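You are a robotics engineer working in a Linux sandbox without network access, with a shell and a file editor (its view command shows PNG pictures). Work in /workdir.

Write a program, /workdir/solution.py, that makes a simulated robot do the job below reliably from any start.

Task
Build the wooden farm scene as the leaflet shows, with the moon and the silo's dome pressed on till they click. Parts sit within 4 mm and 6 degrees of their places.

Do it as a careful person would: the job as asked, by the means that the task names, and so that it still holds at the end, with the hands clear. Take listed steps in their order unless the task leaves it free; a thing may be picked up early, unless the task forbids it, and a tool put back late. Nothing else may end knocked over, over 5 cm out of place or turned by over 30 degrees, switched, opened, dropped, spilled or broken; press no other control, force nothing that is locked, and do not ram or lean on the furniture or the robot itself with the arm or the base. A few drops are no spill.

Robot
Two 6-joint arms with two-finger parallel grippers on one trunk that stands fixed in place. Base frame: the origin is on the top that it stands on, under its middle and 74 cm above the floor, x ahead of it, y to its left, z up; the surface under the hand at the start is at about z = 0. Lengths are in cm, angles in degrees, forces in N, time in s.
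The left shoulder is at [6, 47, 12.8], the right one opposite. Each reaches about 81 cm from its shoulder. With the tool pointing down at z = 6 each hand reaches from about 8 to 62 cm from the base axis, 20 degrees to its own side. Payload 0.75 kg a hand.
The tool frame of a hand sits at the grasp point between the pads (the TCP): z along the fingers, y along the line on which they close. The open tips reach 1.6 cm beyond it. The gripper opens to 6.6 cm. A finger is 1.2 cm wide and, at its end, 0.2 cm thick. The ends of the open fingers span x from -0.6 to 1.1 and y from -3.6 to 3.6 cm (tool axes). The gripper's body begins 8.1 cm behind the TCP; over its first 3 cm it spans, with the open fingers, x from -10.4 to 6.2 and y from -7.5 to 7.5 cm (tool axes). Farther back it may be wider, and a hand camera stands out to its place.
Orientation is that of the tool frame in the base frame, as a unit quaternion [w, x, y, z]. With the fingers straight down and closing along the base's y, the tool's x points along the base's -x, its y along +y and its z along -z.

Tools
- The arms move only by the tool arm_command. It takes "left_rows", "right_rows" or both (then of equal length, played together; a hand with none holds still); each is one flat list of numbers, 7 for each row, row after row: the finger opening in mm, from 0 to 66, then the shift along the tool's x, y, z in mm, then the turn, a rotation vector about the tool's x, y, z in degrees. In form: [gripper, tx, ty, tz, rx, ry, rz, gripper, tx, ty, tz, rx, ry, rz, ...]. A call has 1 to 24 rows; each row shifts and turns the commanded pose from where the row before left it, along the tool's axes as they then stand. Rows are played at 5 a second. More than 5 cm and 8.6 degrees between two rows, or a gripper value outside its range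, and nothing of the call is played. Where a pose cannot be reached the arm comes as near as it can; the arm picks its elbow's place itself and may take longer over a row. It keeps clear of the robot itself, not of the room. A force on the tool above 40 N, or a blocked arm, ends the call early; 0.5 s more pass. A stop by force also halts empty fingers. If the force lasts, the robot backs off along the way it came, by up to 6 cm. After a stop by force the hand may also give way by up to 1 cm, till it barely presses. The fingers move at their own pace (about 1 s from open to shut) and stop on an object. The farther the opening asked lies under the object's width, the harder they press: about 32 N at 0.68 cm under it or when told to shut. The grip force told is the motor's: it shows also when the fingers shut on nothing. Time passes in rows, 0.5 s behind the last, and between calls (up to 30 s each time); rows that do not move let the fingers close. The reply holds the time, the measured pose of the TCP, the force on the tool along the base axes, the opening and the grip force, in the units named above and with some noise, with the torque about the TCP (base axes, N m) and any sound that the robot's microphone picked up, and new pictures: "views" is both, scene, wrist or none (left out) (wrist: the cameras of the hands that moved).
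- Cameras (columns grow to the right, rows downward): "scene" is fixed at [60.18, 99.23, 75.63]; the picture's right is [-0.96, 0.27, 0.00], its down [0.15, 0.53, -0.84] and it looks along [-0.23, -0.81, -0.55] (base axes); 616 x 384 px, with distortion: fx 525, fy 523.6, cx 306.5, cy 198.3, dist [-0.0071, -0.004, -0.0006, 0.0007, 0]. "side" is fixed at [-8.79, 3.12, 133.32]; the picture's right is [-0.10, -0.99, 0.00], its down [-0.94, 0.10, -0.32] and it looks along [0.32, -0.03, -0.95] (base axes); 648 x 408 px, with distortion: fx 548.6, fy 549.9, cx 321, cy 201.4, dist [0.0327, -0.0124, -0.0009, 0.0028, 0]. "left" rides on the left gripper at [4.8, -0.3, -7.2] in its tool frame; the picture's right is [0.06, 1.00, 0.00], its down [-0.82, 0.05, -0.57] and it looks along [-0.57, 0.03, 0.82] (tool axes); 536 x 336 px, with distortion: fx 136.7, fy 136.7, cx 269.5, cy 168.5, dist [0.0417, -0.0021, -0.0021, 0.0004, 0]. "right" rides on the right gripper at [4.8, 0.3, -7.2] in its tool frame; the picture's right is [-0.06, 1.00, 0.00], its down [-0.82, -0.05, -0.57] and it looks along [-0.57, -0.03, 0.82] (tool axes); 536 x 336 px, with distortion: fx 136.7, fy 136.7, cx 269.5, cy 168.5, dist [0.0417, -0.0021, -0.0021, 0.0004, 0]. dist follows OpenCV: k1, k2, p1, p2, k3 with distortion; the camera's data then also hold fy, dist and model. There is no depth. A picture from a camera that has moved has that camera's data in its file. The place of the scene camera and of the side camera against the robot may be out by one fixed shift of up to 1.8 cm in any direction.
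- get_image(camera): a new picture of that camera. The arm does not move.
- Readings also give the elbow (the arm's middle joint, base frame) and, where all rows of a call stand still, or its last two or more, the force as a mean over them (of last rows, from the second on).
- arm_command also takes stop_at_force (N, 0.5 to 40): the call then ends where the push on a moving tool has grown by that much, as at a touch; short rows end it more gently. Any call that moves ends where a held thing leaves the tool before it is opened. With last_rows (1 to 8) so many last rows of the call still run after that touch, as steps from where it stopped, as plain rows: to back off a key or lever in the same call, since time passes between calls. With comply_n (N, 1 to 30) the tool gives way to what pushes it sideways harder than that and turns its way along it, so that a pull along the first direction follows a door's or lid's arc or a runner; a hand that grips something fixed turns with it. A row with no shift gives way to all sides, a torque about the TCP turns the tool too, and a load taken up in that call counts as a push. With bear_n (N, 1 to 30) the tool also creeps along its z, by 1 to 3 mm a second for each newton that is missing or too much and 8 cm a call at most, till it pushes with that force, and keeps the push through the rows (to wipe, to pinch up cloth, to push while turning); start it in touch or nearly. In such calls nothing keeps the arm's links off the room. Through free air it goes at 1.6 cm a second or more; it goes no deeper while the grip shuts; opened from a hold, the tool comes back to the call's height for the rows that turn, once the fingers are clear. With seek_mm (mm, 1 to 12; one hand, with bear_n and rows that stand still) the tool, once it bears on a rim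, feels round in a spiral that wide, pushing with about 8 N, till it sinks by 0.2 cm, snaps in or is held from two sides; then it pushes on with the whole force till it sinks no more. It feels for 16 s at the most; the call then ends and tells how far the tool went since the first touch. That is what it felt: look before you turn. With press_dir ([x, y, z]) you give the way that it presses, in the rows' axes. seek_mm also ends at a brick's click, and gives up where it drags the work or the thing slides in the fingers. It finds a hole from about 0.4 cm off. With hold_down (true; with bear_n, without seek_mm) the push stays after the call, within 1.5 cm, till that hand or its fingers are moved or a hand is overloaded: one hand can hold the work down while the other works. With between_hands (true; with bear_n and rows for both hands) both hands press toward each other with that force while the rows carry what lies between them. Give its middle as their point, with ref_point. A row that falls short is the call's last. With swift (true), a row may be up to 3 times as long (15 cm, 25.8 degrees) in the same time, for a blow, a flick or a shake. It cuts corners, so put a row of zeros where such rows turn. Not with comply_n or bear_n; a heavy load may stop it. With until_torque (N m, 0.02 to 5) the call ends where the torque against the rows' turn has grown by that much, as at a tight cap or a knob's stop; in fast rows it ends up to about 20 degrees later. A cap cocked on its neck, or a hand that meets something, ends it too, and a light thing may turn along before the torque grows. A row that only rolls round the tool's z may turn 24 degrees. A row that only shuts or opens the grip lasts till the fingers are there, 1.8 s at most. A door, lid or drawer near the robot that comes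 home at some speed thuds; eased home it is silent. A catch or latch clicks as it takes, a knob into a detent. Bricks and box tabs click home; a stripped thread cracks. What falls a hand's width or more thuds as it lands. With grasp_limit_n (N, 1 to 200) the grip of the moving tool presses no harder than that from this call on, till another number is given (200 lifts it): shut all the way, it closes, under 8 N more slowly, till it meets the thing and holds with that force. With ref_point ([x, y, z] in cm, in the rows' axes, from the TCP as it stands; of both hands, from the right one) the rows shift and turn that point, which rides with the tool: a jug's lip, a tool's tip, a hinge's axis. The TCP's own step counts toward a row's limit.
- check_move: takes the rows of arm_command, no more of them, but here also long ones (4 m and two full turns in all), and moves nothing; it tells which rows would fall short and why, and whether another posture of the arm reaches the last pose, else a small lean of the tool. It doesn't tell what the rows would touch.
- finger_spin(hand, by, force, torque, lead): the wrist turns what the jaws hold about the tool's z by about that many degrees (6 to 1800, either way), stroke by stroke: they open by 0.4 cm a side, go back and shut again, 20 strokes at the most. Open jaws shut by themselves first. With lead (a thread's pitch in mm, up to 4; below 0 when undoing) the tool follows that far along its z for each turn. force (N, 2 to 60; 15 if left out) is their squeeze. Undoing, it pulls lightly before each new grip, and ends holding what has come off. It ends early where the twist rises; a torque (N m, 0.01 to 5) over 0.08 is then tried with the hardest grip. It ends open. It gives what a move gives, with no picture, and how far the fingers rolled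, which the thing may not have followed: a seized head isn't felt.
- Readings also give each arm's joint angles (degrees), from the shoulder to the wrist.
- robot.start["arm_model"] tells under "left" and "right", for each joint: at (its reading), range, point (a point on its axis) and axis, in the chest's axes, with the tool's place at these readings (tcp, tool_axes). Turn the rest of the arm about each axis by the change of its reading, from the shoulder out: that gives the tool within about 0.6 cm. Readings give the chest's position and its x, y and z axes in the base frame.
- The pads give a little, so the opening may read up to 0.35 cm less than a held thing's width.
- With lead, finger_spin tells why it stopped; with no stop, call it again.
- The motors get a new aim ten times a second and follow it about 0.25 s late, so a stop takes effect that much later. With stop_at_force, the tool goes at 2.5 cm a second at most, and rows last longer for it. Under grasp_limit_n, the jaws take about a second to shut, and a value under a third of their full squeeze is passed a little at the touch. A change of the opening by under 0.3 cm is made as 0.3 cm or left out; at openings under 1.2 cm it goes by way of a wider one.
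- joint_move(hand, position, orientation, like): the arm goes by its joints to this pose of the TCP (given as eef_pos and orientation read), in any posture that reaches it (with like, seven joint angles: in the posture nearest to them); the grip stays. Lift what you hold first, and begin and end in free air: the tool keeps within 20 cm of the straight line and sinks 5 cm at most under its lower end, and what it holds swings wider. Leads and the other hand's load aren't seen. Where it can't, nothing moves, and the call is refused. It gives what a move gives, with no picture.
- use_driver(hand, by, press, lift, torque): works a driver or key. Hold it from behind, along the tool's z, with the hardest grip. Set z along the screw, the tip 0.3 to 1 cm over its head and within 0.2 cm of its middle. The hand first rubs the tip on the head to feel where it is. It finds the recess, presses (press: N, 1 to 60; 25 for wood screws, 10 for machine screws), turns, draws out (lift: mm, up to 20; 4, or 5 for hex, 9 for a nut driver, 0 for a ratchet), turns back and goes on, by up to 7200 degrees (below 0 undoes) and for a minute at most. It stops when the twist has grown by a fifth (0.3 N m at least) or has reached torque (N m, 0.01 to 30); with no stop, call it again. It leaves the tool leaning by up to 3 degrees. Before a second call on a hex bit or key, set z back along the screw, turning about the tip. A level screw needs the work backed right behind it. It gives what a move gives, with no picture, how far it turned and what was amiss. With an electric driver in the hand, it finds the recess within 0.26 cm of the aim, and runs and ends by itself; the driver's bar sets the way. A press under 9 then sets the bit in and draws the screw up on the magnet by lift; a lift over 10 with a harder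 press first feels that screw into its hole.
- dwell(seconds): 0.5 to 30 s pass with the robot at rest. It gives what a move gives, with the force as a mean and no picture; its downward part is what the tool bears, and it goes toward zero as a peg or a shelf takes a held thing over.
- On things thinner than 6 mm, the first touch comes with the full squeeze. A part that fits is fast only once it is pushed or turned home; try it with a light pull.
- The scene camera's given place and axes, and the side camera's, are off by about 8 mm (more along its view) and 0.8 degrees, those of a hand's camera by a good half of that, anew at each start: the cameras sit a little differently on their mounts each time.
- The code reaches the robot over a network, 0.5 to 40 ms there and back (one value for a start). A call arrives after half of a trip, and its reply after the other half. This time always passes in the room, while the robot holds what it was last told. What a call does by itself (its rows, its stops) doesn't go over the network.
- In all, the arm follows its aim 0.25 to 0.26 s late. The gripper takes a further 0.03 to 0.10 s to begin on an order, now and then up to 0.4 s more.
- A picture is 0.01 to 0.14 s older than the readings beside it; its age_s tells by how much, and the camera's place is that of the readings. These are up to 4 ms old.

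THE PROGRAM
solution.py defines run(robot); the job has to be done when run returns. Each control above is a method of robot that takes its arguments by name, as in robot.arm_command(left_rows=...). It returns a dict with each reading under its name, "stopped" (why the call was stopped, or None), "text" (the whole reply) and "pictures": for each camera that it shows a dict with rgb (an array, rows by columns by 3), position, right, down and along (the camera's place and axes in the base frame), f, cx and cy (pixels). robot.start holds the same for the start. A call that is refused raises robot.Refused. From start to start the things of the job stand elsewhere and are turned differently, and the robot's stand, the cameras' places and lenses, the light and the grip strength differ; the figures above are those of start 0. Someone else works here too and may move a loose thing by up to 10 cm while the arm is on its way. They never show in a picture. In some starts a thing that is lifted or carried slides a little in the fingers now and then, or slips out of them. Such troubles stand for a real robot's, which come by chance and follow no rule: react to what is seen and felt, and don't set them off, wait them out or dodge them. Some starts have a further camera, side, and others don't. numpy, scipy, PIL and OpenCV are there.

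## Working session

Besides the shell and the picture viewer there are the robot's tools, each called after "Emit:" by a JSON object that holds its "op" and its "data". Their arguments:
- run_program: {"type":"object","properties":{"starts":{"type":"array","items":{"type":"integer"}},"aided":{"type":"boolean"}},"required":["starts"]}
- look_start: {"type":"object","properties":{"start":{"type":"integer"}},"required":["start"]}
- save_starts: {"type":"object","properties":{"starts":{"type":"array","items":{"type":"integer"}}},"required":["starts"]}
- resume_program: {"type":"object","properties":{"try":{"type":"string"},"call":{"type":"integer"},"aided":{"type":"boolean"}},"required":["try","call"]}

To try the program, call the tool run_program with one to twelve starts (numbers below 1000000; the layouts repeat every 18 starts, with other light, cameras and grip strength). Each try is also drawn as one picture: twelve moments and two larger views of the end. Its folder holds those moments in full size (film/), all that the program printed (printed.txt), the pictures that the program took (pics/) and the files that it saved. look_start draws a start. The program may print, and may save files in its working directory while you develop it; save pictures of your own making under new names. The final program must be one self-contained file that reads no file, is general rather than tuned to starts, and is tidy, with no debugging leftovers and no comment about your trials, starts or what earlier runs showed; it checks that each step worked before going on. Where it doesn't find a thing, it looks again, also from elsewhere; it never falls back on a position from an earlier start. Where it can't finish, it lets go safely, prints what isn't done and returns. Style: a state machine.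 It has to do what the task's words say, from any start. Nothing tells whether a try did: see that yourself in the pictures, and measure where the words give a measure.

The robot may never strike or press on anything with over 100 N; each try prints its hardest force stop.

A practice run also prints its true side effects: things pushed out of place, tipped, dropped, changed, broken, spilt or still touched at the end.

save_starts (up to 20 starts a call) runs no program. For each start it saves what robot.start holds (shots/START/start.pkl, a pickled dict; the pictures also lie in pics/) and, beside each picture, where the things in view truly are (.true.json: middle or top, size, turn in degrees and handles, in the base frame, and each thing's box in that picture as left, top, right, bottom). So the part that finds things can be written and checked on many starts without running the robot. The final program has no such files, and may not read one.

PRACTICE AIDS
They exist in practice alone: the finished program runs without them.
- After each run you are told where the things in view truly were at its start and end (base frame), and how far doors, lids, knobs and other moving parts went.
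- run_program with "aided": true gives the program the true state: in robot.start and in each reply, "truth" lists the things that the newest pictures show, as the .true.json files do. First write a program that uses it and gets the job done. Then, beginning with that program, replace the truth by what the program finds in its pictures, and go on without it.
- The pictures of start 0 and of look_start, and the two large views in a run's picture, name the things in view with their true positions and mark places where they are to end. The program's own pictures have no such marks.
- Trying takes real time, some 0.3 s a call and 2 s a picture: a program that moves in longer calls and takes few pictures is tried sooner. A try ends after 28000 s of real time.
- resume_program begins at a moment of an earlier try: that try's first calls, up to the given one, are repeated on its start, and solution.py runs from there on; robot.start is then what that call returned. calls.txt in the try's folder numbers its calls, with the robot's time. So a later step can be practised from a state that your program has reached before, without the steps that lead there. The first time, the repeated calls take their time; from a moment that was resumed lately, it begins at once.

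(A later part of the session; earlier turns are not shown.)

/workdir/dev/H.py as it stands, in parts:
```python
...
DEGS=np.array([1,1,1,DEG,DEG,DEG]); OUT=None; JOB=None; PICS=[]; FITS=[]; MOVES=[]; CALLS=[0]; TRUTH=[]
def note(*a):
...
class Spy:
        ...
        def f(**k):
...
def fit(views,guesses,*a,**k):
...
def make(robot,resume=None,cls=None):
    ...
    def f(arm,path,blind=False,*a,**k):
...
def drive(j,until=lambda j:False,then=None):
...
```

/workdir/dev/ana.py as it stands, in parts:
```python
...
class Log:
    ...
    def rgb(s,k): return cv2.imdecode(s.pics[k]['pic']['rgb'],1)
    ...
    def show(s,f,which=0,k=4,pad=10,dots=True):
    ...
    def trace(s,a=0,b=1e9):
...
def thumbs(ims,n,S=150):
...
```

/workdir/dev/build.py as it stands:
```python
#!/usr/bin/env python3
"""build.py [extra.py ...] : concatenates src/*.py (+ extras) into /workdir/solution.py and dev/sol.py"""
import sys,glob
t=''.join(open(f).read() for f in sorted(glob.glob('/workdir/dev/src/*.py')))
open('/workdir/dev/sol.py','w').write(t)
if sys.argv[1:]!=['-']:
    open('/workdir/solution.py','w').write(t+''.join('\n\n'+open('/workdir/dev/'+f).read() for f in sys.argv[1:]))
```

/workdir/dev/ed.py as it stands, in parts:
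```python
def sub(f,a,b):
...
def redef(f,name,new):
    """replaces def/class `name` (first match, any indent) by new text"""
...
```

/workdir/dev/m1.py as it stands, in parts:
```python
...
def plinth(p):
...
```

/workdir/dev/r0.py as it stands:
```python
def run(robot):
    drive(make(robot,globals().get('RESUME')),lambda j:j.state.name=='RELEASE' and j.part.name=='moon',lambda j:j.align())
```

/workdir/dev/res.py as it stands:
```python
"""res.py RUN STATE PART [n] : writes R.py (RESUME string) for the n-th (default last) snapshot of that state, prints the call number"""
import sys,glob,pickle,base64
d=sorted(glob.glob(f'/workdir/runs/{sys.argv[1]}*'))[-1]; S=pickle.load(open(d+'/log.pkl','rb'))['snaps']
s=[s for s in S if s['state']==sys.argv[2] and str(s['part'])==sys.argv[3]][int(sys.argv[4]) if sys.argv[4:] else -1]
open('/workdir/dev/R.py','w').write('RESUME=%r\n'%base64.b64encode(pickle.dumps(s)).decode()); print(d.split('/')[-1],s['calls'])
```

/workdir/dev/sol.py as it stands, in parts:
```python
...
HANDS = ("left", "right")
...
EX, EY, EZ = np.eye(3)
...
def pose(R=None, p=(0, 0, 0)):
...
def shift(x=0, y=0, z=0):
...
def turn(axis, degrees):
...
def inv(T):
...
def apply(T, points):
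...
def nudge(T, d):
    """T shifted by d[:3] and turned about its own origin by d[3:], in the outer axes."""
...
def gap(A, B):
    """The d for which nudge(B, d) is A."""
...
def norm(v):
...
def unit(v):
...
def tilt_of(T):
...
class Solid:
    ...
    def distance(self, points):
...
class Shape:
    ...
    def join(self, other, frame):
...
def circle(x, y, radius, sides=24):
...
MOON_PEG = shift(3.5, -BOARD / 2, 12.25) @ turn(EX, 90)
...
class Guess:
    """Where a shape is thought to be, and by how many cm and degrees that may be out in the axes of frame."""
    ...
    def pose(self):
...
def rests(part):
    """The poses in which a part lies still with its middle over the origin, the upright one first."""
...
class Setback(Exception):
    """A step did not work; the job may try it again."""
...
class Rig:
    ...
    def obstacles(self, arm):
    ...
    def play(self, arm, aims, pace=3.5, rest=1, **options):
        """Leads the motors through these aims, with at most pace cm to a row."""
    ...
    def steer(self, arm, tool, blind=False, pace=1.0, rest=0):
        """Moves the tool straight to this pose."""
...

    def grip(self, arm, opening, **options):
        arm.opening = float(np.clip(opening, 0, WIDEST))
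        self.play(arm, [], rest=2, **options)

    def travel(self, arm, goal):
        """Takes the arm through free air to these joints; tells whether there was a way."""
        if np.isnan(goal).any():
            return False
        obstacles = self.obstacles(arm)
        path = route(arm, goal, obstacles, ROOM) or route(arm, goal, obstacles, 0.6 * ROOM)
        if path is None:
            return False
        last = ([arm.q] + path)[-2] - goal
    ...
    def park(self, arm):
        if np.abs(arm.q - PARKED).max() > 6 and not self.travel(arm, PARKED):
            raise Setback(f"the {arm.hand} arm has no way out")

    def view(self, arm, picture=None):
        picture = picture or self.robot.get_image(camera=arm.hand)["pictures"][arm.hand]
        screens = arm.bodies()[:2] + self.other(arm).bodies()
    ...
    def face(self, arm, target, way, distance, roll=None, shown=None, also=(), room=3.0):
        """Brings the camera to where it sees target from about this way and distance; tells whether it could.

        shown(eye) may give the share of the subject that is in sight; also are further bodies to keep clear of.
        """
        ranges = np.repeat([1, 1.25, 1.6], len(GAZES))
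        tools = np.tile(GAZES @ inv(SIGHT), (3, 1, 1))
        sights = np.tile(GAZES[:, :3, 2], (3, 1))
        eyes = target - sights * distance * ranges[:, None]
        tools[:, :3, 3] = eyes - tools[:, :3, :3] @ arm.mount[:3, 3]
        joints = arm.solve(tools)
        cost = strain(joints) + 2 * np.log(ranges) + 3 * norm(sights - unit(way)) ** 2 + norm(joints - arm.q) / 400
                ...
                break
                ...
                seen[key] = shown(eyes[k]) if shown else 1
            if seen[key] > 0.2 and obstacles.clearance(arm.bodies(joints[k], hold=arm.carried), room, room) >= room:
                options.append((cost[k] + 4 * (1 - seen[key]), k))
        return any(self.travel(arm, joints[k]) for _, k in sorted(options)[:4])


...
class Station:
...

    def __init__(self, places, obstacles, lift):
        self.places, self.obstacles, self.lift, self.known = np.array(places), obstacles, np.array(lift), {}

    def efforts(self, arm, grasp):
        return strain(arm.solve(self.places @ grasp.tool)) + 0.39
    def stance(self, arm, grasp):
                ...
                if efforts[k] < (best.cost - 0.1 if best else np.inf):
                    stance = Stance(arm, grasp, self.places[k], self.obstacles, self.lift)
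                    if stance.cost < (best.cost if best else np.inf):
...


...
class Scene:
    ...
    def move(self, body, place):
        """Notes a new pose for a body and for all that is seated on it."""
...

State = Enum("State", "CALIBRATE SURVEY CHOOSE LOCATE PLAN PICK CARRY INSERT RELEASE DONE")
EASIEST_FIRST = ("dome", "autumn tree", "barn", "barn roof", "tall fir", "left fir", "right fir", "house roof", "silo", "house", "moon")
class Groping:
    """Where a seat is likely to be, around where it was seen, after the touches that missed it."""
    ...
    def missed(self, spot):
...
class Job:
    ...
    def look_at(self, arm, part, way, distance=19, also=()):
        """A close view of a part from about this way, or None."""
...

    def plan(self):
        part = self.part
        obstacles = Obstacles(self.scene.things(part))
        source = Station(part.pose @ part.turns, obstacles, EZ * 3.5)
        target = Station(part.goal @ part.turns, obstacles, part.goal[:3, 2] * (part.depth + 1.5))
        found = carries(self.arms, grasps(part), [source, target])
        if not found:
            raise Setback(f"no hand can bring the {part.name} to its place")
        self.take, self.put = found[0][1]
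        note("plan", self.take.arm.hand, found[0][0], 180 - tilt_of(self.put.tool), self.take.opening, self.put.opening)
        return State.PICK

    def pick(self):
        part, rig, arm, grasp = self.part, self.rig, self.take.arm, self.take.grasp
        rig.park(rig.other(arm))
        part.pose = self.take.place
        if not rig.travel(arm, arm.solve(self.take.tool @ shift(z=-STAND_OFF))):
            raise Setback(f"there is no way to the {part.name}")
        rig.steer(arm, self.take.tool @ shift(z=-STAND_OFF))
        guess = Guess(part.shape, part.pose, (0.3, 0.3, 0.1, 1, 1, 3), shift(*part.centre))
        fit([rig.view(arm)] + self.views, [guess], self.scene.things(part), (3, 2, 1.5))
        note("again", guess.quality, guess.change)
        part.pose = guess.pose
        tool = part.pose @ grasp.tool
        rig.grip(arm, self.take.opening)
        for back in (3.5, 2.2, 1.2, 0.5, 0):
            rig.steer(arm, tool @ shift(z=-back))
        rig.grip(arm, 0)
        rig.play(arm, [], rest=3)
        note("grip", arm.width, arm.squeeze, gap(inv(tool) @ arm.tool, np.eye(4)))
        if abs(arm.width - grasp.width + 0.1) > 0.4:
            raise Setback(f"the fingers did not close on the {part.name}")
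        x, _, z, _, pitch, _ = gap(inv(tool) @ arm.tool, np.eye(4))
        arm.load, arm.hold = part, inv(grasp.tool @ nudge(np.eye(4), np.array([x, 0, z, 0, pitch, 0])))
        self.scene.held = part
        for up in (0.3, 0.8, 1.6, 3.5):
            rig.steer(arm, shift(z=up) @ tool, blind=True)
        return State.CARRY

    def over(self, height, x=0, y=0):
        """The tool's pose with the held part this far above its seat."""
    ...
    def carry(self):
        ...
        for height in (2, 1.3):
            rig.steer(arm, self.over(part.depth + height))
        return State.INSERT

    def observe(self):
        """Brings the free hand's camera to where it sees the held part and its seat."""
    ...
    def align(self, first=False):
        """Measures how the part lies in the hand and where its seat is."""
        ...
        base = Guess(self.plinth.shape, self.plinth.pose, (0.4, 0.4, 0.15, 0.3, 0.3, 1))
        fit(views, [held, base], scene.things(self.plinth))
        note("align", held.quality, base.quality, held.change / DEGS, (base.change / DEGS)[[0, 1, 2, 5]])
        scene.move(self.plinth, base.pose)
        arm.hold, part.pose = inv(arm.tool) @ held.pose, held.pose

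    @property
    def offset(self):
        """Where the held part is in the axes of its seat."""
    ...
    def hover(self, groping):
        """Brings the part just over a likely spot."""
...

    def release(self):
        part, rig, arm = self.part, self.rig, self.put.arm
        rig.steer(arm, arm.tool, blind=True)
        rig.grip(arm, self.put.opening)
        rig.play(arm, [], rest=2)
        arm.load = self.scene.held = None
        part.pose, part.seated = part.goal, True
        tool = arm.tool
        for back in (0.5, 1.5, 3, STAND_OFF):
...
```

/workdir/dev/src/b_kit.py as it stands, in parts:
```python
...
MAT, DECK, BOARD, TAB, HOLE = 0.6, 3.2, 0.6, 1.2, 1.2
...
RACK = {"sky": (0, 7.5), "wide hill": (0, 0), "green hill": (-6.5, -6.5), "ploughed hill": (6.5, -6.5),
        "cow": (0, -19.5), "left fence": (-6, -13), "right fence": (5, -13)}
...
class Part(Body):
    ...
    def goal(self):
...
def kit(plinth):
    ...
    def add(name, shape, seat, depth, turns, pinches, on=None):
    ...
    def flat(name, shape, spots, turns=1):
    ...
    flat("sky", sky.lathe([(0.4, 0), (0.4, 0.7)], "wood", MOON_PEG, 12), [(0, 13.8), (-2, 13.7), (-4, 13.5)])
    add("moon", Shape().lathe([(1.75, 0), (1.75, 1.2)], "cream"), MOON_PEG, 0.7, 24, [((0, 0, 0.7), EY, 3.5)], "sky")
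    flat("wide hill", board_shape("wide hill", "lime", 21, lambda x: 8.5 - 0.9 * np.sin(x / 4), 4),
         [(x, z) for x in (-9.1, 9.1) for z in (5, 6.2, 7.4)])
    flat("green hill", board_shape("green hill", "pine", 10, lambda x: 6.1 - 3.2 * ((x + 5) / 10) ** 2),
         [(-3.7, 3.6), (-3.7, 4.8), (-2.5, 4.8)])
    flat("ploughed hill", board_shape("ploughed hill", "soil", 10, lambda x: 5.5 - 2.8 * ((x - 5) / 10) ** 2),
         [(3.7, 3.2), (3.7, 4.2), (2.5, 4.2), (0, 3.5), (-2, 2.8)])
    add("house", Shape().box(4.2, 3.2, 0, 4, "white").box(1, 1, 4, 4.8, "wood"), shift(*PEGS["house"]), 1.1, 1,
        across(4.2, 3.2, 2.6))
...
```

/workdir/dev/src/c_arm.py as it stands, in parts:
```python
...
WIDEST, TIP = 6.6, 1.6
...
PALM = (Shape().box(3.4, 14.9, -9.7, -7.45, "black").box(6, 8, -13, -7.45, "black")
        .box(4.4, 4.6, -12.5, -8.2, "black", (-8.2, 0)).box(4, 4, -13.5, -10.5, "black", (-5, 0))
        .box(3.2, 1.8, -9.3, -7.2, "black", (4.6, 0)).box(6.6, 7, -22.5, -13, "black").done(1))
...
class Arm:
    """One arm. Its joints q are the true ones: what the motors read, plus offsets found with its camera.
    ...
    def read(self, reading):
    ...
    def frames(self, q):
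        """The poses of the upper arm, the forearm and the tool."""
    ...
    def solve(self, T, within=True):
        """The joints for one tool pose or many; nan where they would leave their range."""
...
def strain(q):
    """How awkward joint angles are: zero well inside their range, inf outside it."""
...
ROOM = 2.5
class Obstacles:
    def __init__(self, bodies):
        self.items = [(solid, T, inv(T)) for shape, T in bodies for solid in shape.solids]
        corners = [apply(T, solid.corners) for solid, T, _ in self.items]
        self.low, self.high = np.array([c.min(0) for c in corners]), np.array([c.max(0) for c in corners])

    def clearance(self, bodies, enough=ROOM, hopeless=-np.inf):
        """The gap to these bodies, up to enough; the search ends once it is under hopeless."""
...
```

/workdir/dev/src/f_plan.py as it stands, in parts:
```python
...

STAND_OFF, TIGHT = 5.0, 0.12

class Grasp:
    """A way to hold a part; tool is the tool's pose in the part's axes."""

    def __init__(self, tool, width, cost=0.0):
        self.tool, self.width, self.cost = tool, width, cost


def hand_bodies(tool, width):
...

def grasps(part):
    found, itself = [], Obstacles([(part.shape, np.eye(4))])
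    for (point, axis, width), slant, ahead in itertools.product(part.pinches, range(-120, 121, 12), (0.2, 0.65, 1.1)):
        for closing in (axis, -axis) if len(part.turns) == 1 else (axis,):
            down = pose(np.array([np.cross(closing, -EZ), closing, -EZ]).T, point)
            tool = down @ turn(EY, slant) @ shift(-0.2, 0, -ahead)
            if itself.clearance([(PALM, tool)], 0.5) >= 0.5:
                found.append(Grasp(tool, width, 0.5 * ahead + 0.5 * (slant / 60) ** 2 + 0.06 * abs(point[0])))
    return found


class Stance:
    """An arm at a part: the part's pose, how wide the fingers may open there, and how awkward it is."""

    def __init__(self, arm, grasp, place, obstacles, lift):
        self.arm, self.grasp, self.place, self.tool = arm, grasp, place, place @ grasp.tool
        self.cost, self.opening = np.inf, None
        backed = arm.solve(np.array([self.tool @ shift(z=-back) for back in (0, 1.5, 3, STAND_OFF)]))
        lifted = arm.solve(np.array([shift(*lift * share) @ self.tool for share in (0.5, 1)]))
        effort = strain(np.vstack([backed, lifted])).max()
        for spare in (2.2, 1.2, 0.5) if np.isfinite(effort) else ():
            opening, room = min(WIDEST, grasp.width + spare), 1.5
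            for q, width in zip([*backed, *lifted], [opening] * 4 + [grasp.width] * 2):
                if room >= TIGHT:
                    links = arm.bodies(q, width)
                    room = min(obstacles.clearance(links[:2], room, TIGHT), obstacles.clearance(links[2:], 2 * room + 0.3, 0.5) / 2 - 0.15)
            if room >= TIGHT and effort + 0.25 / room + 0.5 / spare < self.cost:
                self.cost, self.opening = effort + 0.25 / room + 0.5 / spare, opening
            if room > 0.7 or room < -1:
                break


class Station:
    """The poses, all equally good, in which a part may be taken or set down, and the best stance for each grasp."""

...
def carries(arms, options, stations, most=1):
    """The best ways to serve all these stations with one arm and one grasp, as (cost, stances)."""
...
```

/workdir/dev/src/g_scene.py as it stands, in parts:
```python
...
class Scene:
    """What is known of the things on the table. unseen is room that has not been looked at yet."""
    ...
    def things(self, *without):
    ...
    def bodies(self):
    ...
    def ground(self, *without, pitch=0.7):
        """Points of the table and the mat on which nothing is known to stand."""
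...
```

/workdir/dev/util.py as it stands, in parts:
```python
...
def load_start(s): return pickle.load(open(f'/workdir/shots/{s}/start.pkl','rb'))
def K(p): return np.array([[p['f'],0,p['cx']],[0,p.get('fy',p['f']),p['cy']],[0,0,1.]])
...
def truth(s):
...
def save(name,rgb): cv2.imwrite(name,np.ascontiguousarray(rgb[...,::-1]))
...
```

```bash
cd /workdir/dev; python3 - <<'E'
from ed import *
sub('f','STAND_OFF, TIGHT = 5.0, 0.12','STAND_OFF = 5.0')
redef('f','grasps','''
def grasps(part):
    found, itself = [], Obstacles([(part.shape, np.eye(4))])
    for (point, axis, width), slant, ahead in itertools.product(part.pinches, range(-171, 181, 9), (0.3, 0.75, 1.2)):
        for closing in (axis, -axis) if len(part.turns) == 1 else (axis,):
            inward = EY if axis[2] else -EZ
            tool = pose(np.array([np.cross(closing, inward), closing, inward]).T, point) @ turn(EY, slant) @ shift(-0.25, 0, -ahead)
            pad = apply(tool, [(0.25, 0, z) for z in np.arange(TIP, -0.8, -0.1)])
            bite = 0.1 * sum(solid.distance(pad) < 0 for solid in part.shape.solids).sum()
            lever = norm((point - part.shape.centre)[:2])
            if itself.clearance([(PALM, tool)], 0.5) >= 0.5:
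                found.append(Grasp(tool, width, 1.6 / bite - 0.66 + 0.5 * min(2, (slant / 60) ** 2) + 0.06 * lever))
    return found
''')
redef('f','Stance','''
class Stance:
    """An arm at a part: the part's pose, how wide the fingers may open there, and how awkward it is."""

    def __init__(self, arm, grasp, place, obstacles, lift):
        self.arm, self.grasp, self.place, self.tool = arm, grasp, place, place @ grasp.tool
        self.cost, self.opening = np.inf, None
        backed = arm.solve(np.array([self.tool @ shift(z=-back) for back in (0, 1.5, 3, STAND_OFF)]))
        lifted = arm.solve(np.array([shift(*lift * share) @ self.tool for share in (0.5, 1)]))
        effort, room, elbow_room = strain(np.vstack([backed, lifted])).max(), 1.5, 3.0
        for spare in (0.5, 1.2, 2.2) if np.isfinite(effort) else ():
            opening = min(WIDEST, grasp.width + spare)
            for q, width in zip([*backed, *lifted], [opening] * 4 + [grasp.width] * 2 * (spare == 0.5)):
                links = arm.bodies(q, width)
                room = obstacles.clearance(links[:2], room, 0)
                if room > 0 and spare == 0.5:
                    elbow_room = obstacles.clearance(links[2:], elbow_room, 0.3)
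                if room <= 0 or elbow_room <= 0.3:
                    return
            cost = effort + 0.3 / (room + 0.1) + 0.6 / elbow_room + 0.5 / spare
            if cost < self.cost:
                self.cost, self.opening = cost, opening
''')
sub('f','+ 0.39','+ 0.61')
open('src/f_plan.py','a').write('''

def relay(takes, puts, places, obstacles, in_air):
    """The best change from one of the grasps that take a part to one that puts it, at one of these poses.

    In the air one hand passes it to the other. Returns (cost, the four stances), or None.
    """
    def apart(a, b):
        still = Obstacles(hand_bodies(a.tool, a.width))
        return min(still.clearance(hand_bodies(b.tool @ shift(z=-back), b.width + 1.2), 1.5, 0) for back in (0, 2.5, STAND_OFF))

    places, best = np.array(places), None
    efforts = {s: strain(s.arm.solve(places @ s.grasp.tool)) + strain(s.arm.solve(places @ s.grasp.tool @ shift(z=-STAND_OFF)))
               for _, (s,) in takes + puts}
    pairs = [(a + b + (efforts[take] + efforts[put]).min() / 2, a + b, take, put) for a, (take,) in takes for b, (put,) in puts
             if take.arm is not put.arm or not in_air]
    for hope, cost, take, put in sorted(pairs, key=lambda pair: pair[0]):
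        if hope + 1.7 >= (best[0] if best else np.inf):
            break
        if in_air and (apart(take.grasp, put.grasp) < 0.25 or apart(put.grasp, take.grasp) < 0.25):
            continue
        for place in places[np.argsort(efforts[take] + efforts[put], kind="stable")[:25]]:
            middle = []
            for own, other in ((take, put), (put, take)):
                helper = other.arm.bodies(other.arm.solve(place @ other.grasp.tool, within=False), other.grasp.width)
                middle.append(Stance(own.arm, own.grasp, place, obstacles.plus(helper * in_air), 3 * EZ * (not in_air)))
            total = cost + middle[0].cost + middle[1].cost
            if total < (best[0] if best else np.inf):
                best = total, [take, *middle, put]
            if total < hope + 1.9:
                break
    return best
''')
sub('c','''        self.items = [(solid, T, inv(T)) for shape, T in bodies for solid in shape.solids]
''','''        self.bodies = list(bodies)
        self.items = [(solid, T, inv(T)) for shape, T in bodies for solid in shape.solids]
''')
sub('c','''    def clearance(self, bodies, enough=ROOM''','''    def plus(self, bodies):
        return Obstacles(self.bodies + bodies) if bodies else self

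    def clearance(self, bodies, enough=ROOM''')
sub('b','[((0, 0, 0.7), EY, 3.5)]','[((0, 0, z), EY, 3.5) for z in (0.65, 0.85)]')
sub('b','[(x, z) for x in (-9.1, 9.1) for z in (5, 6.2, 7.4)])','[(-9.3, 7.9), (-8.7, 7.6), (-9.1, 6.8), (9.2, 6.8), (-1, 7.4)])')
sub('b','[(-3.7, 3.6), (-3.7, 4.8), (-2.5, 4.8)])','[(-4.2, 5.3), (-3.9, 5), (-4, 4.2), (-0.5, 4.2), (2.5, 2.9)])')
sub('b','[(3.7, 3.2), (3.7, 4.2), (2.5, 4.2), (0, 3.5), (-2, 2.8)])','[(4.2, 4.7), (3.9, 4.4), (4, 3.7), (0.5, 3.7), (-2, 2.8)])')
t=open('src/b_kit.py').read(); a=t.index('    flat("green hill"'); b=t.index('    flat("ploughed hill"'); c=t.index('    add("house",')
open('src/b_kit.py','w').write(t[:a]+t[b:c]+t[a:b]+t[c:])
open('src/g_scene.py','a').write('''
    def clearings(self, part):
        """Poses in which a part would stand free on level ground, out of the plinth's way, the roomiest first."""
        points = self.ground(part, pitch=3)
        local = apply(inv(self.plinth.pose), points)
        rim = self.mat.shape.solids[0].distance
        level = np.ptp([rim(apply(inv(self.mat.pose), points * [1, 1, 0] + (x, y, MAT / 2))) < 0 for x, y in circle(0, 0, 4, 8)], 0) if False else None
        points = points[(local[:, 1] < 3) & (norm(local * [1, 1.2, 0]) > 19)]
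        return points

    def transfer(self, part, arms, target):
        """The stances, two or four, through which the arms best bring a part to the target station; or None."""
        options = grasps(part)
        source = Station(part.pose @ part.turns, target.obstacles, EZ * 3.5)
        best = (carries(arms, options, [source, target]) or [None])[0]
        if best is None or best[0] > 7:
            takes, puts = (sum((carries([arm], [g for g in options if g.pinch is pinch], [station], 10)
                                for arm in arms for pinch in part.pinches), []) for station in (source, target))
            meetings = [shift(x, y, z) @ turn(EZ, yaw) @ turn(EY, lean) @ shift(*-part.shape.centre) for lean in (0, 30, -30, 60, -60, 90, -90)
                        for x, z in ((24, 22), (30, 28)) for y in (0, 8, -8) for yaw in range(0, 360, 20)]
            passing = relay(takes, puts, meetings, target.obstacles, True)
            best = min(filter(None, (best, passing)), key=lambda way: way[0], default=None)
        return best
''')
sub('f','''    def __init__(self, tool, width, cost=0.0):
        self.tool, self.width, self.cost = tool, width, cost
''','''    def __init__(self, tool, pinch, cost=0.0):
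        self.tool, self.pinch, self.width, self.cost = tool, pinch, pinch[2], cost
''')
sub('f','''    for (point, axis, width), slant, ahead in itertools.product(part.pinches, range(-171, 181, 9), (0.3, 0.75, 1.2)):
''','''    for pinch, slant, ahead in itertools.product(part.pinches, range(-171, 181, 9), (0.3, 0.75, 1.2)):
        point, axis, _ = pinch
''')
sub('f','Grasp(tool, width, 1.6','Grasp(tool, pinch, 1.6')
E
python3 build.py -; cat > t3.py <<'E'
from ana import *
NAMES={'night sky panel':'sky','dark green hill':'green hill','picket fence':'left fence','wooden cow':'cow','short fir':'left fir','wooden barn':'barn','wooden house':'house'}
def layout(s,square=True):
    S=Scene(); S.unseen=[]; K=S.parts
    T=truth(s); t=[t for t in T if t['name']=='wide hill'][0]; W=shift(*t['centre'][:2])@turn(EZ,t['yaw']); t=[t for t in T if 'plinth' in t['name']][0]
    S.plinth.pose=shift(*t['centre'][:2],DECK)@turn(EZ,t['yaw']) if abs(t['yaw']+90)<5 or not square else W@shift(27,-9.5,DECK)
    for b in (S.rack,S.mat,S.leaflet,S.bag): b.pose=W
    for n,at in RACK.items(): K[n].pose=W@shift(*at,MAT)
    for t in T:
        n=NAMES.get(t['name'],t['name'])
        if n=='left fir' and K[n].pose is not None: n='right fir'
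        if n in K and n not in RACK: K[n].pose=shift(*t['centre'][:2],max(0,t['foot_top_z'][0]) if t['tilt']<3 or t['tilt']>40 else .6)@turn(EZ,t['yaw'])@rests(K[n])[int(t['tilt']>40)]
    F={int(k)%18:v for k,v in pickle.load(open('found.pkl','rb')).items()}.get(s%18)
    for n,p in dict(moon=(14,-31),silo=(16,-21),dome=(16,-11)).items(): K[n].pose=F[n] if F and n in F else shift(*p)
    return S
if __name__=='__main__':
  arms=[Arm(h,load_start(0)) for h in HANDS]
  for s in map(int,sys.argv[1:]):
    S=layout(s); o=[]; t0=time.time()
    for n,p in S.parts.items():
        t1=time.time(); f=S.transfer(p,arms,Station(p.goal@p.turns,Obstacles(S.things(p)),p.goal[:3,2]*(p.depth+1.5))); sh=''.join(w[0] for w in n.split()) if ' ' in n else n[:3]
        o.append(f"{sh}:"+(f"{''.join(x.arm.hand[0] for x in f[1][::2])}{f[0]:.1f}/{180-tilt_of(f[1][-1].tool):.0f}" if f else 'NONE')+(f'[{time.time()-t1:.0f}s]' if time.time()-t1>6 else '')); p.pose=p.goal; p.seated=True
    print(s,*o,round(time.time()-t0),flush=True)
E
python3 t3.py 0 2 & python3 t3.py 5 12; wait
```

```text
5 sky:l1.3/18 moo:r3.6/98 wh:l3.8/63 ph:lr7.3/54 gh:l4.1/63 hou:r1.4/0 sil:r1.4/9 bar:NONE hr:r1.9/0 dom:r3.0/27 br:r2.5/18 tf:r2.9/54 lf:r1.8/27 rf:r4.8/72 at:r1.9/27 cow:l2.3/9 lf:l2.1/9 rf:l2.1/9 14
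0 sky:l1.3/18 moo:r3.6/86 wh:l3.8/63 ph:lr5.7/63 gh:l4.1/63 hou:r1.5/0 sil:NONE bar:NONE hr:r1.9/0 dom:r2.3/9 br:r2.4/9 tf:r2.8/54 lf:r1.5/18 rf:r1.3/9 at:NONE cow:l2.3/18 lf:l2.1/9 rf:l2.1/9 18
12 sky:l1.4/27 moo:NONE wh:l3.8/63 ph:lr6.0/63 gh:l4.0/63 hou:r1.4/0 sil:NONE bar:r2.9/9 hr:r1.9/0 dom:r2.3/9 br:r2.5/9 tf:r4.1/54 lf:r1.6/27 rf:r1.3/9 at:r1.8/27 cow:l2.2/18 lf:l2.1/9 rf:l2.3/18 19
2 sky:l1.3/18 moo:r3.6/81 wh:l3.8/63 ph:lr6.2/63 gh:l4.0/63 hou:r3.8/18 sil:r1.5/9 bar:r3.2/36 hr:r1.9/9 dom:l2.5/9 br:l2.8/36 tf:r2.6/27 lf:r2.0/36 rf:r1.3/9 at:r2.0/27 cow:l2.3/0 lf:l2.1/9 rf:l2.1/9 17
```

```bash
cd /workdir/dev; python3 - <<'E'
from ed import *
redef('h','plan','''
    def plan(self):
        part = self.part
        target = Station(part.goal @ part.turns, Obstacles(self.scene.things(part)), part.goal[:3, 2] * (part.depth + 1.5))
        found = self.scene.transfer(part, self.arms, target)
        if not found:
            raise Setback(f"no hand can bring the {part.name} to its place")
        self.take, *self.between, self.put = found[1]
        note("plan", [s.arm.hand for s in found[1][::2]], found[0], 180 - tilt_of(self.put.tool), self.take.opening, self.put.opening)
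        return State.PICK

    def seize(self, stance):
        """Closes the fingers on the part, after a last look from just before it."""
        part, rig, arm, grasp = self.part, self.rig, stance.arm, stance.grasp
        rig.grip(arm, WIDEST)
        if not rig.travel(arm, arm.solve(part.pose @ grasp.tool @ shift(z=-STAND_OFF))):
            raise Setback(f"there is no way to the {part.name}")
        rig.steer(arm, part.pose @ grasp.tool @ shift(z=-STAND_OFF))
        guess = Guess(part.shape, part.pose, (0.3, 0.3, 0.1, 1, 1, 3), shift(*part.centre))
        fit([rig.view(arm)] + self.views, [guess], self.scene.things(part), (3, 2, 1.5))
        note("again", guess.quality, guess.change / DEGS)
        tool = guess.pose @ grasp.tool
        rig.grip(arm, stance.opening)
        for back in (3.5, 2.2, 1.2, 0.5, 0):
            rig.steer(arm, tool @ shift(z=-back))
        rig.grip(arm, 0)
        note("grip", arm.width, arm.squeeze, gap(inv(tool) @ arm.tool, np.eye(4)) / DEGS)
        if abs(arm.width - grasp.width + 0.1) > 0.4:
            raise Setback(f"the fingers did not close on the {part.name}")
        x, _, z, _, pitch, _ = gap(inv(tool) @ arm.tool, np.eye(4))
        arm.load, arm.hold = part, inv(grasp.tool @ nudge(np.eye(4), np.array([x, 0, z, 0, pitch, 0])))
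        self.scene.held = part

    def let_go(self, arm, opening):
        self.rig.steer(arm, arm.tool, blind=True)
        self.rig.grip(arm, opening)
        arm.load, tool = None, arm.tool
        for back in (0.5, 1.5, 3, STAND_OFF):
            self.rig.steer(arm, tool @ shift(z=-back))
''')
redef('h','pick','''
    def pick(self):
        arm = self.take.arm
        self.rig.park(self.rig.other(arm))
        self.part.pose = self.take.place
        self.seize(self.take)
        tool = arm.frames(arm.meant)[-1]
        for up in (0.4, 1, 1.8, 3.5):
            self.rig.steer(arm, shift(z=up) @ tool, blind=True)
        return State.HAND_OVER if self.between else State.CARRY

    def hand_over(self):
        part, rig, (giving, taking) = self.part, self.rig, self.between
        giver, taker = giving.arm, taking.arm
        if not rig.travel(giver, giver.solve(giving.place @ inv(giver.hold))):
            raise Setback("there is no way to the other hand")
        side = giver.tool[:3, 1] * np.sign(giver.tool[:3, 1] @ (part.centre - taker.shoulder))
        self.views = list(filter(None, [self.look_at(taker, part, unit(side + 0.5 * taking.tool[:3, 2]), 17)]))
        guess = Guess(part.shape, part.pose, (0.4, 0.05, 0.4, 1, 5, 1), giver.tool)
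        fit(self.views + [rig.view(giver)], [guess], self.scene.things())
        note("passing", guess.quality, guess.change / DEGS)
        giver.hold, part.pose = inv(giver.tool) @ guess.pose, guess.pose
        self.seize(taking)
        self.let_go(giver, giving.opening)
        rig.park(giver)
        return State.CARRY
''')
redef('h','release','''
    def release(self):
        part = self.part
        self.let_go(self.put.arm, self.put.opening)
        self.scene.held = None
        part.pose, part.seated = part.goal, True
        return State.CHOOSE
''')
sub('h','PICK CARRY','PICK HAND_OVER CARRY')
redef('e','grip','''
    def grip(self, arm, opening, **options):
        """Moves the fingers, and waits till they are still."""
        opening = float(np.clip(opening, 0, WIDEST))
        if opening != arm.opening:
            arm.opening = opening
            for _ in range(4):
                before = arm.width
                self.play(arm, [], rest=2, **options)
                if abs(arm.width - before) < 0.03:
                    break
''')
sub('e','''            raise Setback(f"the {arm.hand} arm has no way out")
''','''            raise Setback(f"the {arm.hand} arm has no way out")
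        if not arm.load:
            self.grip(arm, WIDEST)
''')
sub('e','''        return any(self.travel(arm, joints[k]) for _, k in sorted(options)[:4])
''','''        arrived = any(self.travel(arm, joints[k]) for _, k in sorted(options)[:4])
        if arrived:
            self.grip(arm, WIDEST)
        return arrived
''')
sub('e','arm.bodies(joints[k], hold=arm.carried), room','arm.bodies(joints[k], WIDEST), room')
sub('h','''        fit(views, [held, base], scene.things(self.plinth))
''','''        under = [Guess(part.carrier.shape, part.carrier.pose, (0.3, 0.3, 0.1, 1.5, 0.5, 2))] * (part.carrier is not self.plinth)
        fit(views, [held, base, *under], scene.things(self.plinth, part.carrier))
''')
sub('h','''        scene.move(self.plinth, base.pose)
''','''        scene.move(self.plinth, base.pose)
        for guess in under:
            note("  under", guess.quality, guess.change / DEGS)
            scene.move(part.carrier, guess.pose)
''')
E
python3 res.py 016 LOCATE moon; python3 build.py H.py R.py r0.py
```

```text
016_start18 129
```

Emit:
{"op": "resume_program", "data": {"try": "016_start18", "call": 129}}

```text
start 18: the program ran to its end; ended at 255 s after 49 calls; force stops 0; side effects: farm moon is still touched; picture: runs/017_start18/film.png
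truly, at the start (base frame, cm): farm plinth middle [30.0, -2.0, 2.5], turned -90.0 degrees; night sky panel middle [46.6, 25.0, 8.4], turned -90.0 degrees; wide hill middle [39.5, 25.0, 5.3], turned -90.0 degrees; dark green hill middle [33.0, 31.5, 3.7], turned -90.0 degrees; ploughed hill middle [33.0, 18.5, 3.4], turned -90.0 degrees; picket fence middle [26.5, 31.0, 2.6], turned -90.0 degrees; picket fence middle [26.5, 20.0, 2.6], turned -90.0 degrees; wooden cow middle [20.0, 25.4, 3.0], turned -90.0 degrees; tall fir middle [46.6, -12.7, 5.0], turned 48.0 degrees; short fir middle [42.6, -41.9, 4.0], turned 111.0 degrees; short fir middle [33.8, -35.8, 4.0], turned 10.0 degrees; autumn tree middle [52.7, -31.8, 1.1], turned 115.0 degrees; wooden barn middle [44.3, -1.8, 2.8], turned -126.0 degrees; barn roof middle [28.0, -22.0, 2.1], turned -90.0 degrees; wooden house middle [41.1, -24.8, 3.0], turned -169.0 degrees; house roof middle [22.0, -30.6, 2.1], turned -144.0 degrees
truly, at the end (base frame, cm): farm plinth middle [30.0, -2.0, 2.5], turned -90.0 degrees; night sky panel middle [37.9, -2.0, 9.7], turned -90.0 degrees; wide hill middle [39.5, 25.0, 5.3], turned -90.0 degrees; dark green hill middle [33.0, 31.5, 3.7], turned -90.0 degrees; ploughed hill middle [33.0, 18.5, 3.4], turned -90.0 degrees; picket fence middle [26.5, 31.0, 2.6], turned -90.0 degrees; picket fence middle [26.5, 20.0, 2.6], turned -90.0 degrees; wooden cow middle [20.0, 25.3, 3.0], turned -90.0 degrees; tall fir middle [46.6, -12.7, 5.0], turned 48.0 degrees; short fir middle [42.6, -41.9, 4.0], turned 111.0 degrees; short fir middle [33.8, -35.8, 4.0], turned 10.0 degrees; autumn tree middle [52.7, -31.8, 1.1], turned 115.0 degrees; wooden barn middle [44.3, -1.8, 2.8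], turned -126.0 degrees; barn roof middle [28.0, -22.0, 2.1], turned -90.0 degrees; wooden house middle [41.1, -24.8, 3.0], turned -169.0 degrees; house roof middle [22.0, -30.6, 2.1], turned -144.0 degrees
```

```bash
cd /workdir/dev; ./n | cut -c1-150 | head -50; head -2 ../runs/016*/calls.txt; tail -1 ../runs/016*/calls.txt
```

```text
== LOCATE moon call 129 cpu 1
located 0.47 [ 0.12 0. 0.07 -0.07 -0.01 -0.2 ]
== PLAN moon call 140 cpu 1
plan ['right'] 4.45 90.01 5.70 5.70
== PICK moon call 140 cpu 3
again 0.53 [-0.01 0.02 -0.06 -0.66 -0.65 -0.76]
grip 3.32 23.50 [ 0.06 0.08 -0.01 0.02 0.05 -0.23]
== CARRY moon call 157 cpu 3
== INSERT moon call 161 cpu 4
align 0.58 0.93 [-0.04 -0.06 -0.14 1.08 1.45 -0.31] [-0.11 0.11 0.14 0.41]
 under 0.68 [-0.04 0.22 0.04 0.06 -0.15 0.57]
hop [0.02 0.07 0.11] [-0.03 0.2 -0.83]
align 0.47 0.92 [-0. 0.01 -0.05 0.09 0.82 -0. ] [ 0.09 0.06 -0.14 0.19]
 under 0.38 [ 0.22 0.37 -0.06 -1.4 1.69 -2.17]
1 0.9 s joint_move
2 1.7 s joint_move
138 211.6 s get_image
```

```bash
cd /workdir/dev; cat > x.py <<'E'
from ana import *
L=Log(); L.trace(166); print([m for m in L.moves if m[0]=='text']); save('/tmp/a.png',thumbs(L.show(L.fits[-2],k=4,pad=22)+L.show(L.fits[-1],k=4,pad=22),4,300))
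E
python3 x.py
```

```text
166 INS r    0.00 -0.05  0.24 |   1  10  -6 | -0.05 -0.24  1.45  0.4 -0.2 -179.7
167 INS r   -0.02 -0.01 -0.06 |   0  10  -5 | -0.01  0.06  1.13 -0.2  0.0 -179.9
168 INS r   -0.03 -0.04 -0.10 |  -0  -1  -6 | -0.05  0.10  0.91 -0.5 -0.6 -180.0
169 INS r    0.03 -0.02 -0.07 |   0   1  -6 | -0.04  0.10  0.91  0.5  0.8 179.9
170 INS r    0.03 -0.03 -0.05 |  -1   2  -6 | -0.04  0.09  0.91  0.5  0.8 179.9
171 INS r   -0.06  0.03 -0.04 |  -1   3  -6 |  0.02  0.07  0.81  0.2  0.7 179.9
172 INS r b  0.06  0.14  0.06 |  -1  -2  -5 |  0.17  0.01  0.46  0.0  1.1 180.0
173 INS r b  0.13  0.10  0.03 |  -1  -3  -5 |  0.12  0.03  0.31  0.0  1.3 179.9
174 INS r b  0.11  0.08 -0.08 |  -1  -3  -4 |  0.10  0.15  0.07  0.1  1.2 179.6
175 INS r b  0.21  0.01 -0.10 |  -3  -4  -3 |  0.03  0.17 -0.05  0.2  1.1 179.6
176 INS r b  0.35 -0.05 -0.13 |  -3  -4  -3 | -0.03  0.20 -0.13  0.4  1.3 179.6
[]
```

View /tmp/a.png

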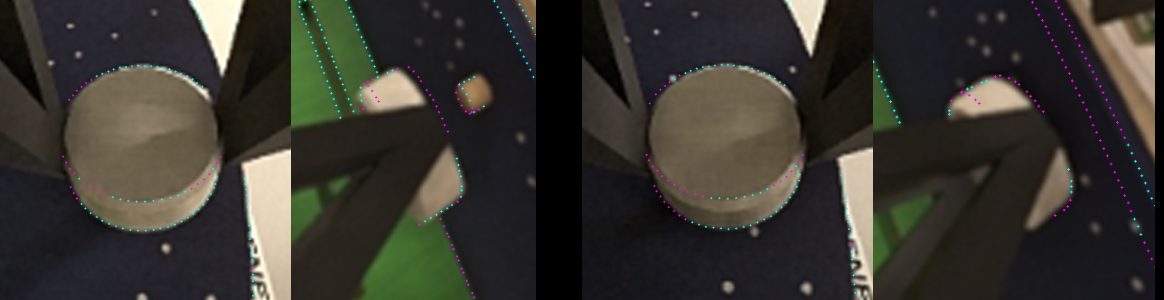

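```bash
cd /workdir/dev; python3 - <<'E'
from ed import *
sub('f','def grasps(part):','def grasps(part, pinches=None):')
sub('f','itertools.product(part.pinches, range','itertools.product(pinches or part.pinches, range')
E
cat > r0.py <<'E'
def test(j):
    rig=j.rig; a=j.put.arm; o=rig.other(a); sky=j.parts['sky']
    for k in range(3): rig.steer(a,shift(*-.25*j.part.goal[:3,2])@a.frames(a.meant)[-1],blind=True)
    j.align(); j.align(); note('off',j.offset)
    st=Station([sky.pose],Obstacles(j.scene.things(sky)+a.bodies()),0*EZ)
    c,(s,)=carries([o],grasps(sky,[(apply(MOON_PEG,(0,0,.4)),EY,2.5)]),[st])[0]; note(c,180-tilt_of(s.tool),s.grasp.tool[:3,3],s.opening)
    note(rig.travel(o,o.solve(s.tool@shift(z=-7))))
    for b in (7,5,3.5,2,1,.4,0): rig.steer(o,s.tool@shift(z=-b))
    j.align(); note('off',j.offset)
    for w in (3,2.6,2.3,2,1.7,1.4,0):
        rig.grip(o,w); note(w,o.width,o.squeeze,o.lag,a.lag,[m[2] for m in MOVES if m[0]=='text'])
    j.align(); rig.grip(o,5); j.let_go(a,5); a.load=None
    rig.view(o); rig.view(a)
    for b in (1,3,7): rig.steer(o,s.tool@shift(z=-b))
def run(robot):
    drive(make(robot,globals().get('RESUME')),lambda j:j.state.name=='RELEASE' and j.part.name=='moon',test)
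E
python3 - <<'E'
from ed import *
sub('h','''        fit(views, [held, base, *under], scene.things(self.plinth, part.carrier))
''','''        fit(views, [held, base, *under], scene.things(self.plinth, part.carrier), (10, 6, 3, 2, 1.5))
''')
sub('h','(0.3, 0.3, 0.1, 1.5, 0.5, 2))','(0.2, 0.2, 0.1, 3, 0.3, 1))')
E
python3 build.py H.py R.py r0.py
```

```text
(no output)
```

Emit:
{"op": "resume_program", "data": {"try": "016_start18", "call": 129}}

```text
start 18: the program ran to its end; ended at 263 s after 54 calls; force stops 0; side effects: farm moon is still touched; picture: runs/018_start18/film.png
truly, at the start (base frame, cm): farm plinth middle [30.0, -2.0, 2.5], turned -90.0 degrees; night sky panel middle [46.6, 25.0, 8.4], turned -90.0 degrees; wide hill middle [39.5, 25.0, 5.3], turned -90.0 degrees; dark green hill middle [33.0, 31.5, 3.7], turned -90.0 degrees; ploughed hill middle [33.0, 18.5, 3.4], turned -90.0 degrees; picket fence middle [26.5, 31.0, 2.6], turned -90.0 degrees; picket fence middle [26.5, 20.0, 2.6], turned -90.0 degrees; wooden cow middle [20.0, 25.4, 3.0], turned -90.0 degrees; tall fir middle [46.6, -12.7, 5.0], turned 48.0 degrees; short fir middle [42.6, -41.9, 4.0], turned 111.0 degrees; short fir middle [33.8, -35.8, 4.0], turned 10.0 degrees; autumn tree middle [52.7, -31.8, 1.1], turned 115.0 degrees; wooden barn middle [44.3, -1.8, 2.8], turned -126.0 degrees; barn roof middle [28.0, -22.0, 2.1], turned -90.0 degrees; wooden house middle [41.1, -24.8, 3.0], turned -169.0 degrees; house roof middle [22.0, -30.6, 2.1], turned -144.0 degrees
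truly, at the end (base frame, cm): farm plinth middle [30.1, -2.0, 2.5], turned -90.0 degrees; night sky panel middle [38.1, -2.0, 9.7], turned -90.0 degrees; wide hill middle [39.5, 25.0, 5.3], turned -90.0 degrees; dark green hill middle [33.0, 31.5, 3.7], turned -90.0 degrees; ploughed hill middle [33.0, 18.5, 3.4], turned -90.0 degrees; picket fence middle [26.5, 31.0, 2.6], turned -90.0 degrees; picket fence middle [26.5, 20.0, 2.6], turned -90.0 degrees; wooden cow middle [20.0, 25.3, 3.0], turned -90.0 degrees; tall fir middle [46.6, -12.7, 5.0], turned 48.0 degrees; short fir middle [42.6, -41.9, 4.0], turned 111.0 degrees; short fir middle [33.8, -35.8, 4.0], turned 10.0 degrees; autumn tree middle [52.7, -31.8, 1.1], turned 115.0 degrees; wooden barn middle [44.3, -1.8, 2.8], turned -126.0 degrees; barn roof middle [28.0, -22.0, 2.1], turned -90.0 degrees; wooden house middle [41.1, -24.8, 3.0], turned -169.0 degrees; house roof middle [22.0, -30.6, 2.1], turned -144.0 degrees
```

```bash
cd /workdir/dev; ./n | cut -c1-190 | tail -n +10; cat > x.py <<'E'
from ana import *
L=Log(); save('/tmp/a.png',thumbs(L.show(L.fits[-2],k=4,pad=35)+L.show(L.fits[-1],k=4,pad=35)[1:]+[up(L.rgb(k)[80:240,190:350],2)[::-1,::-1] for k in (-2,-1)],5,240))
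E
python3 x.py
```

```text
align 0.54 0.95 [ 0.1 -0.08 -0.02 0.38 -2.85 -0.15] [-0.1 0.06 0.08 0.39]
 under 0.74 [-0.06 0.19 -0.07 0.44 0.11 0.51]
hop [0.01 0.02 0.12] [-0.12 0.29 -0.9 ]
align 0.54 0.85 [-0.01 -0.02 -0.05 0.29 0.3 0. ] [ 0.1 -0.02 -0.02 0.28]
 under 0.71 [ 0.96 -0.06 -0. 0.31 0.91 0.23]
align 0.54 0.84 [-0.23 -0.05 0.07 -0.56 6.97 -0.33] [-0.03 -0.04 0.03 -0.03]
 under 0.71 [-0.06 -0.01 -0. 0.04 0.3 0.05]
off [-0.52 0.35 0.69]
Traceback (most recent call last):
 File "solution.py", line 1669, in drive
 if then: then(j)
 ~~~~^^^
 File "solution.py", line 1682, in test
 c,(s,)=carries([o],grasps(sky,[(apply(MOON_PEG,(0,0,.4)),EY,2.5)]),[st])[0]; note(c,180-tilt_of(s.tool),s.grasp.tool[:3,3],s.opening)
 ~~~~~~~~~~~~~~~~~~~~~~~~~~~~~~~~~~~~~~~~~~~~~~~~~~~~~~~~~~~~~~~~~^^^
IndexError: list index out of range
```

View /tmp/a.png

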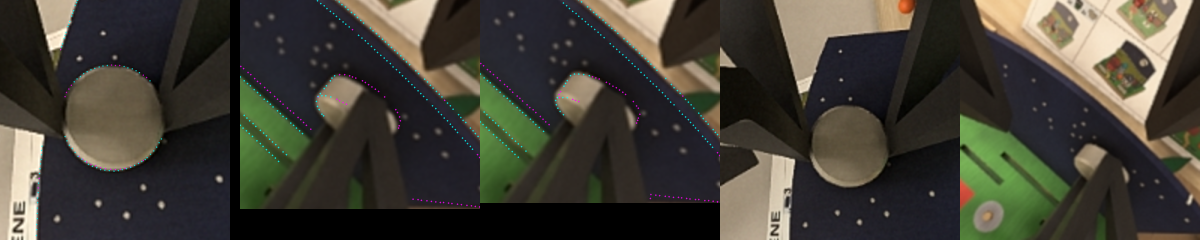

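```bash
cd /workdir/dev; python3 - <<'E'
from ed import *
sub('f','''    def __init__(self, places, obstacles, lift):
        self.places, self.obstacles, self.lift, self.known = np.array(places), obstacles, np.array(lift), {}
''','''    def __init__(self, places, obstacles, lift):
        self.places, self.obstacles, self.lift = np.array(places), obstacles, np.array(lift)
        self.known, self.special = {}, {}
''')
sub('f','Stance(arm, grasp, self.places[k], self.obstacles, self.lift)','Stance(arm, grasp, self.places[k], self.special.get(arm, self.obstacles), self.lift)')
sub('h','''        found = self.scene.transfer(part, self.arms, target)
''','''        for arm in self.arms if part.name == "moon" else ():
            clamp = self.clamp_stance(self.rig.other(arm), [])
            if clamp:
                target.special[arm] = target.obstacles.plus(clamp.arm.bodies(clamp.arm.solve(clamp.tool), WIDEST))
        found = self.scene.transfer(part, self.arms, target)
''')
sub('h','''    def seize(self, stance):
''','''    def clamp_stance(self, arm, bodies):
        """How this arm can get its fingers round the moon and the sky together, clear of these bodies."""
        sky = self.parts["sky"]
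        station = Station([sky.pose], Obstacles(self.scene.things(sky, self.parts["moon"]) + bodies), 0 * EZ)
        found = carries([arm], grasps(sky, [(apply(MOON_PEG, 0.6 * EZ), EY, 2.5)]), [station])
        return found[0][1][0] if found else None

    def seize(self, stance):
''')
sub('f','''            bite = 0.1 * sum(solid.distance(pad) < 0 for solid in part.shape.solids).sum()
''','''            bite = 0.1 * sum(solid.distance(pad - (point @ axis) * axis * (not axis[2])) < 0 for solid in part.shape.solids).sum()
''')
sub('h','(0.2, 0.2, 0.1, 3, 0.3, 1))','(0.2, 0.2, 0.1, 3, 0.3, 1), part.carrier.pose)')
sub('h','''            rig.steer(arm, self.over(part.depth + height))
        return State.INSERT
''','''            rig.steer(arm, self.over(part.depth + height))
        return State.CLAMP if part.name == "moon" else State.INSERT
''')
sub('h','INSERT RELEASE','INSERT CLAMP RELEASE')
sub('h','''    def release(self):
''','''    def clamp(self):
        """The free hand squeezes the moon and the sky together, so that the plinth feels no push."""
        part, rig, arm = self.part, self.rig, self.put.arm
        helper = rig.other(arm)
        self.observe()
        self.align()
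        rig.steer(arm, self.over(part.depth + 0.9))
        stance = self.clamp_stance(helper, arm.bodies(arm.solve(self.over(0), within=False)))
        if not stance or not rig.travel(helper, helper.solve(stance.tool @ shift(z=-8))):
            raise Setback("the free hand cannot get round the moon")
        note("clamp", stance.cost, 180 - tilt_of(stance.tool), stance.grasp.tool[:3, 3])
        for back in (8, 5, 3, 1.5, 0.6, 0):
            rig.steer(helper, stance.tool @ shift(z=-back))
        groping = Groping()
        for _ in range(20):
            self.align()
            self.hover(groping)
            spot = self.offset
            for opening in (3, 2.6, 2.3, 2.0):
                rig.grip(helper, opening)
                note(" w", opening, helper.width, helper.squeeze, self.offset)
            if helper.width < 2.3:
                break
            groping.missed(spot[:2])
            rig.grip(helper, 5.5)
            rig.steer(arm, self.over(part.depth + 0.9), blind=True)
        for opening in (1.7, 1.4, 0):
            rig.grip(helper, opening)
            note(" w", opening, helper.width, helper.squeeze, self.offset, [m[2] for m in MOVES if m[0]=='text'])
        self.align()
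        rig.grip(helper, 5)
        for back in (1, 3, 5, 8):
            rig.steer(helper, stance.tool @ shift(z=-back))
        return State.RELEASE

    def release(self):
''')
E
cat > r0.py <<'E'
def run(robot):
    drive(make(robot,globals().get('RESUME')),lambda j:j.parts['moon'].seated,lambda j:[j.rig.view(a) for a in j.arms])
E
python3 build.py H.py R.py r0.py
```

```text
(no output)
```

Emit:
{"op": "resume_program", "data": {"try": "016_start18", "call": 129}}

```text
start 18: the program ran to its end; ended at 283 s after 67 calls; force stops 1, the hardest at 40 N; side effects: farm moon is still touched; farm base is still touched; picture: runs/019_start18/film.png
truly, at the start (base frame, cm): farm plinth middle [30.0, -2.0, 2.5], turned -90.0 degrees; night sky panel middle [46.6, 25.0, 8.4], turned -90.0 degrees; wide hill middle [39.5, 25.0, 5.3], turned -90.0 degrees; dark green hill middle [33.0, 31.5, 3.7], turned -90.0 degrees; ploughed hill middle [33.0, 18.5, 3.4], turned -90.0 degrees; picket fence middle [26.5, 31.0, 2.6], turned -90.0 degrees; picket fence middle [26.5, 20.0, 2.6], turned -90.0 degrees; wooden cow middle [20.0, 25.4, 3.0], turned -90.0 degrees; tall fir middle [46.6, -12.7, 5.0], turned 48.0 degrees; short fir middle [42.6, -41.9, 4.0], turned 111.0 degrees; short fir middle [33.8, -35.8, 4.0], turned 10.0 degrees; autumn tree middle [52.7, -31.8, 1.1], turned 115.0 degrees; wooden barn middle [44.3, -1.8, 2.8], turned -126.0 degrees; barn roof middle [28.0, -22.0, 2.1], turned -90.0 degrees; wooden house middle [41.1, -24.8, 3.0], turned -169.0 degrees; house roof middle [22.0, -30.6, 2.1], turned -144.0 degrees
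truly, at the end (base frame, cm): farm plinth middle [30.0, -2.0, 2.5], turned -90.0 degrees; night sky panel middle [37.5, -2.0, 9.7], turned -90.0 degrees; wide hill middle [39.5, 25.0, 5.3], turned -90.0 degrees; dark green hill middle [33.0, 31.5, 3.7], turned -90.0 degrees; ploughed hill middle [33.0, 18.5, 3.4], turned -90.0 degrees; picket fence middle [26.5, 31.0, 2.6], turned -90.0 degrees; picket fence middle [26.5, 20.0, 2.6], turned -90.0 degrees; wooden cow middle [20.0, 25.4, 3.0], turned -90.0 degrees; tall fir middle [46.6, -12.7, 5.0], turned 48.0 degrees; short fir middle [42.6, -41.9, 4.0], turned 111.0 degrees; short fir middle [33.8, -35.8, 4.0], turned 10.0 degrees; autumn tree middle [52.7, -31.8, 1.0], turned 116.0 degrees; wooden barn middle [44.3, -1.8, 2.8], turned -126.0 degrees; barn roof middle [28.0, -22.0, 2.1], turned -90.0 degrees; wooden house middle [41.1, -24.8, 3.0], turned -169.0 degrees; house roof middle [22.0, -30.6, 2.1], turned -144.0 degrees
```

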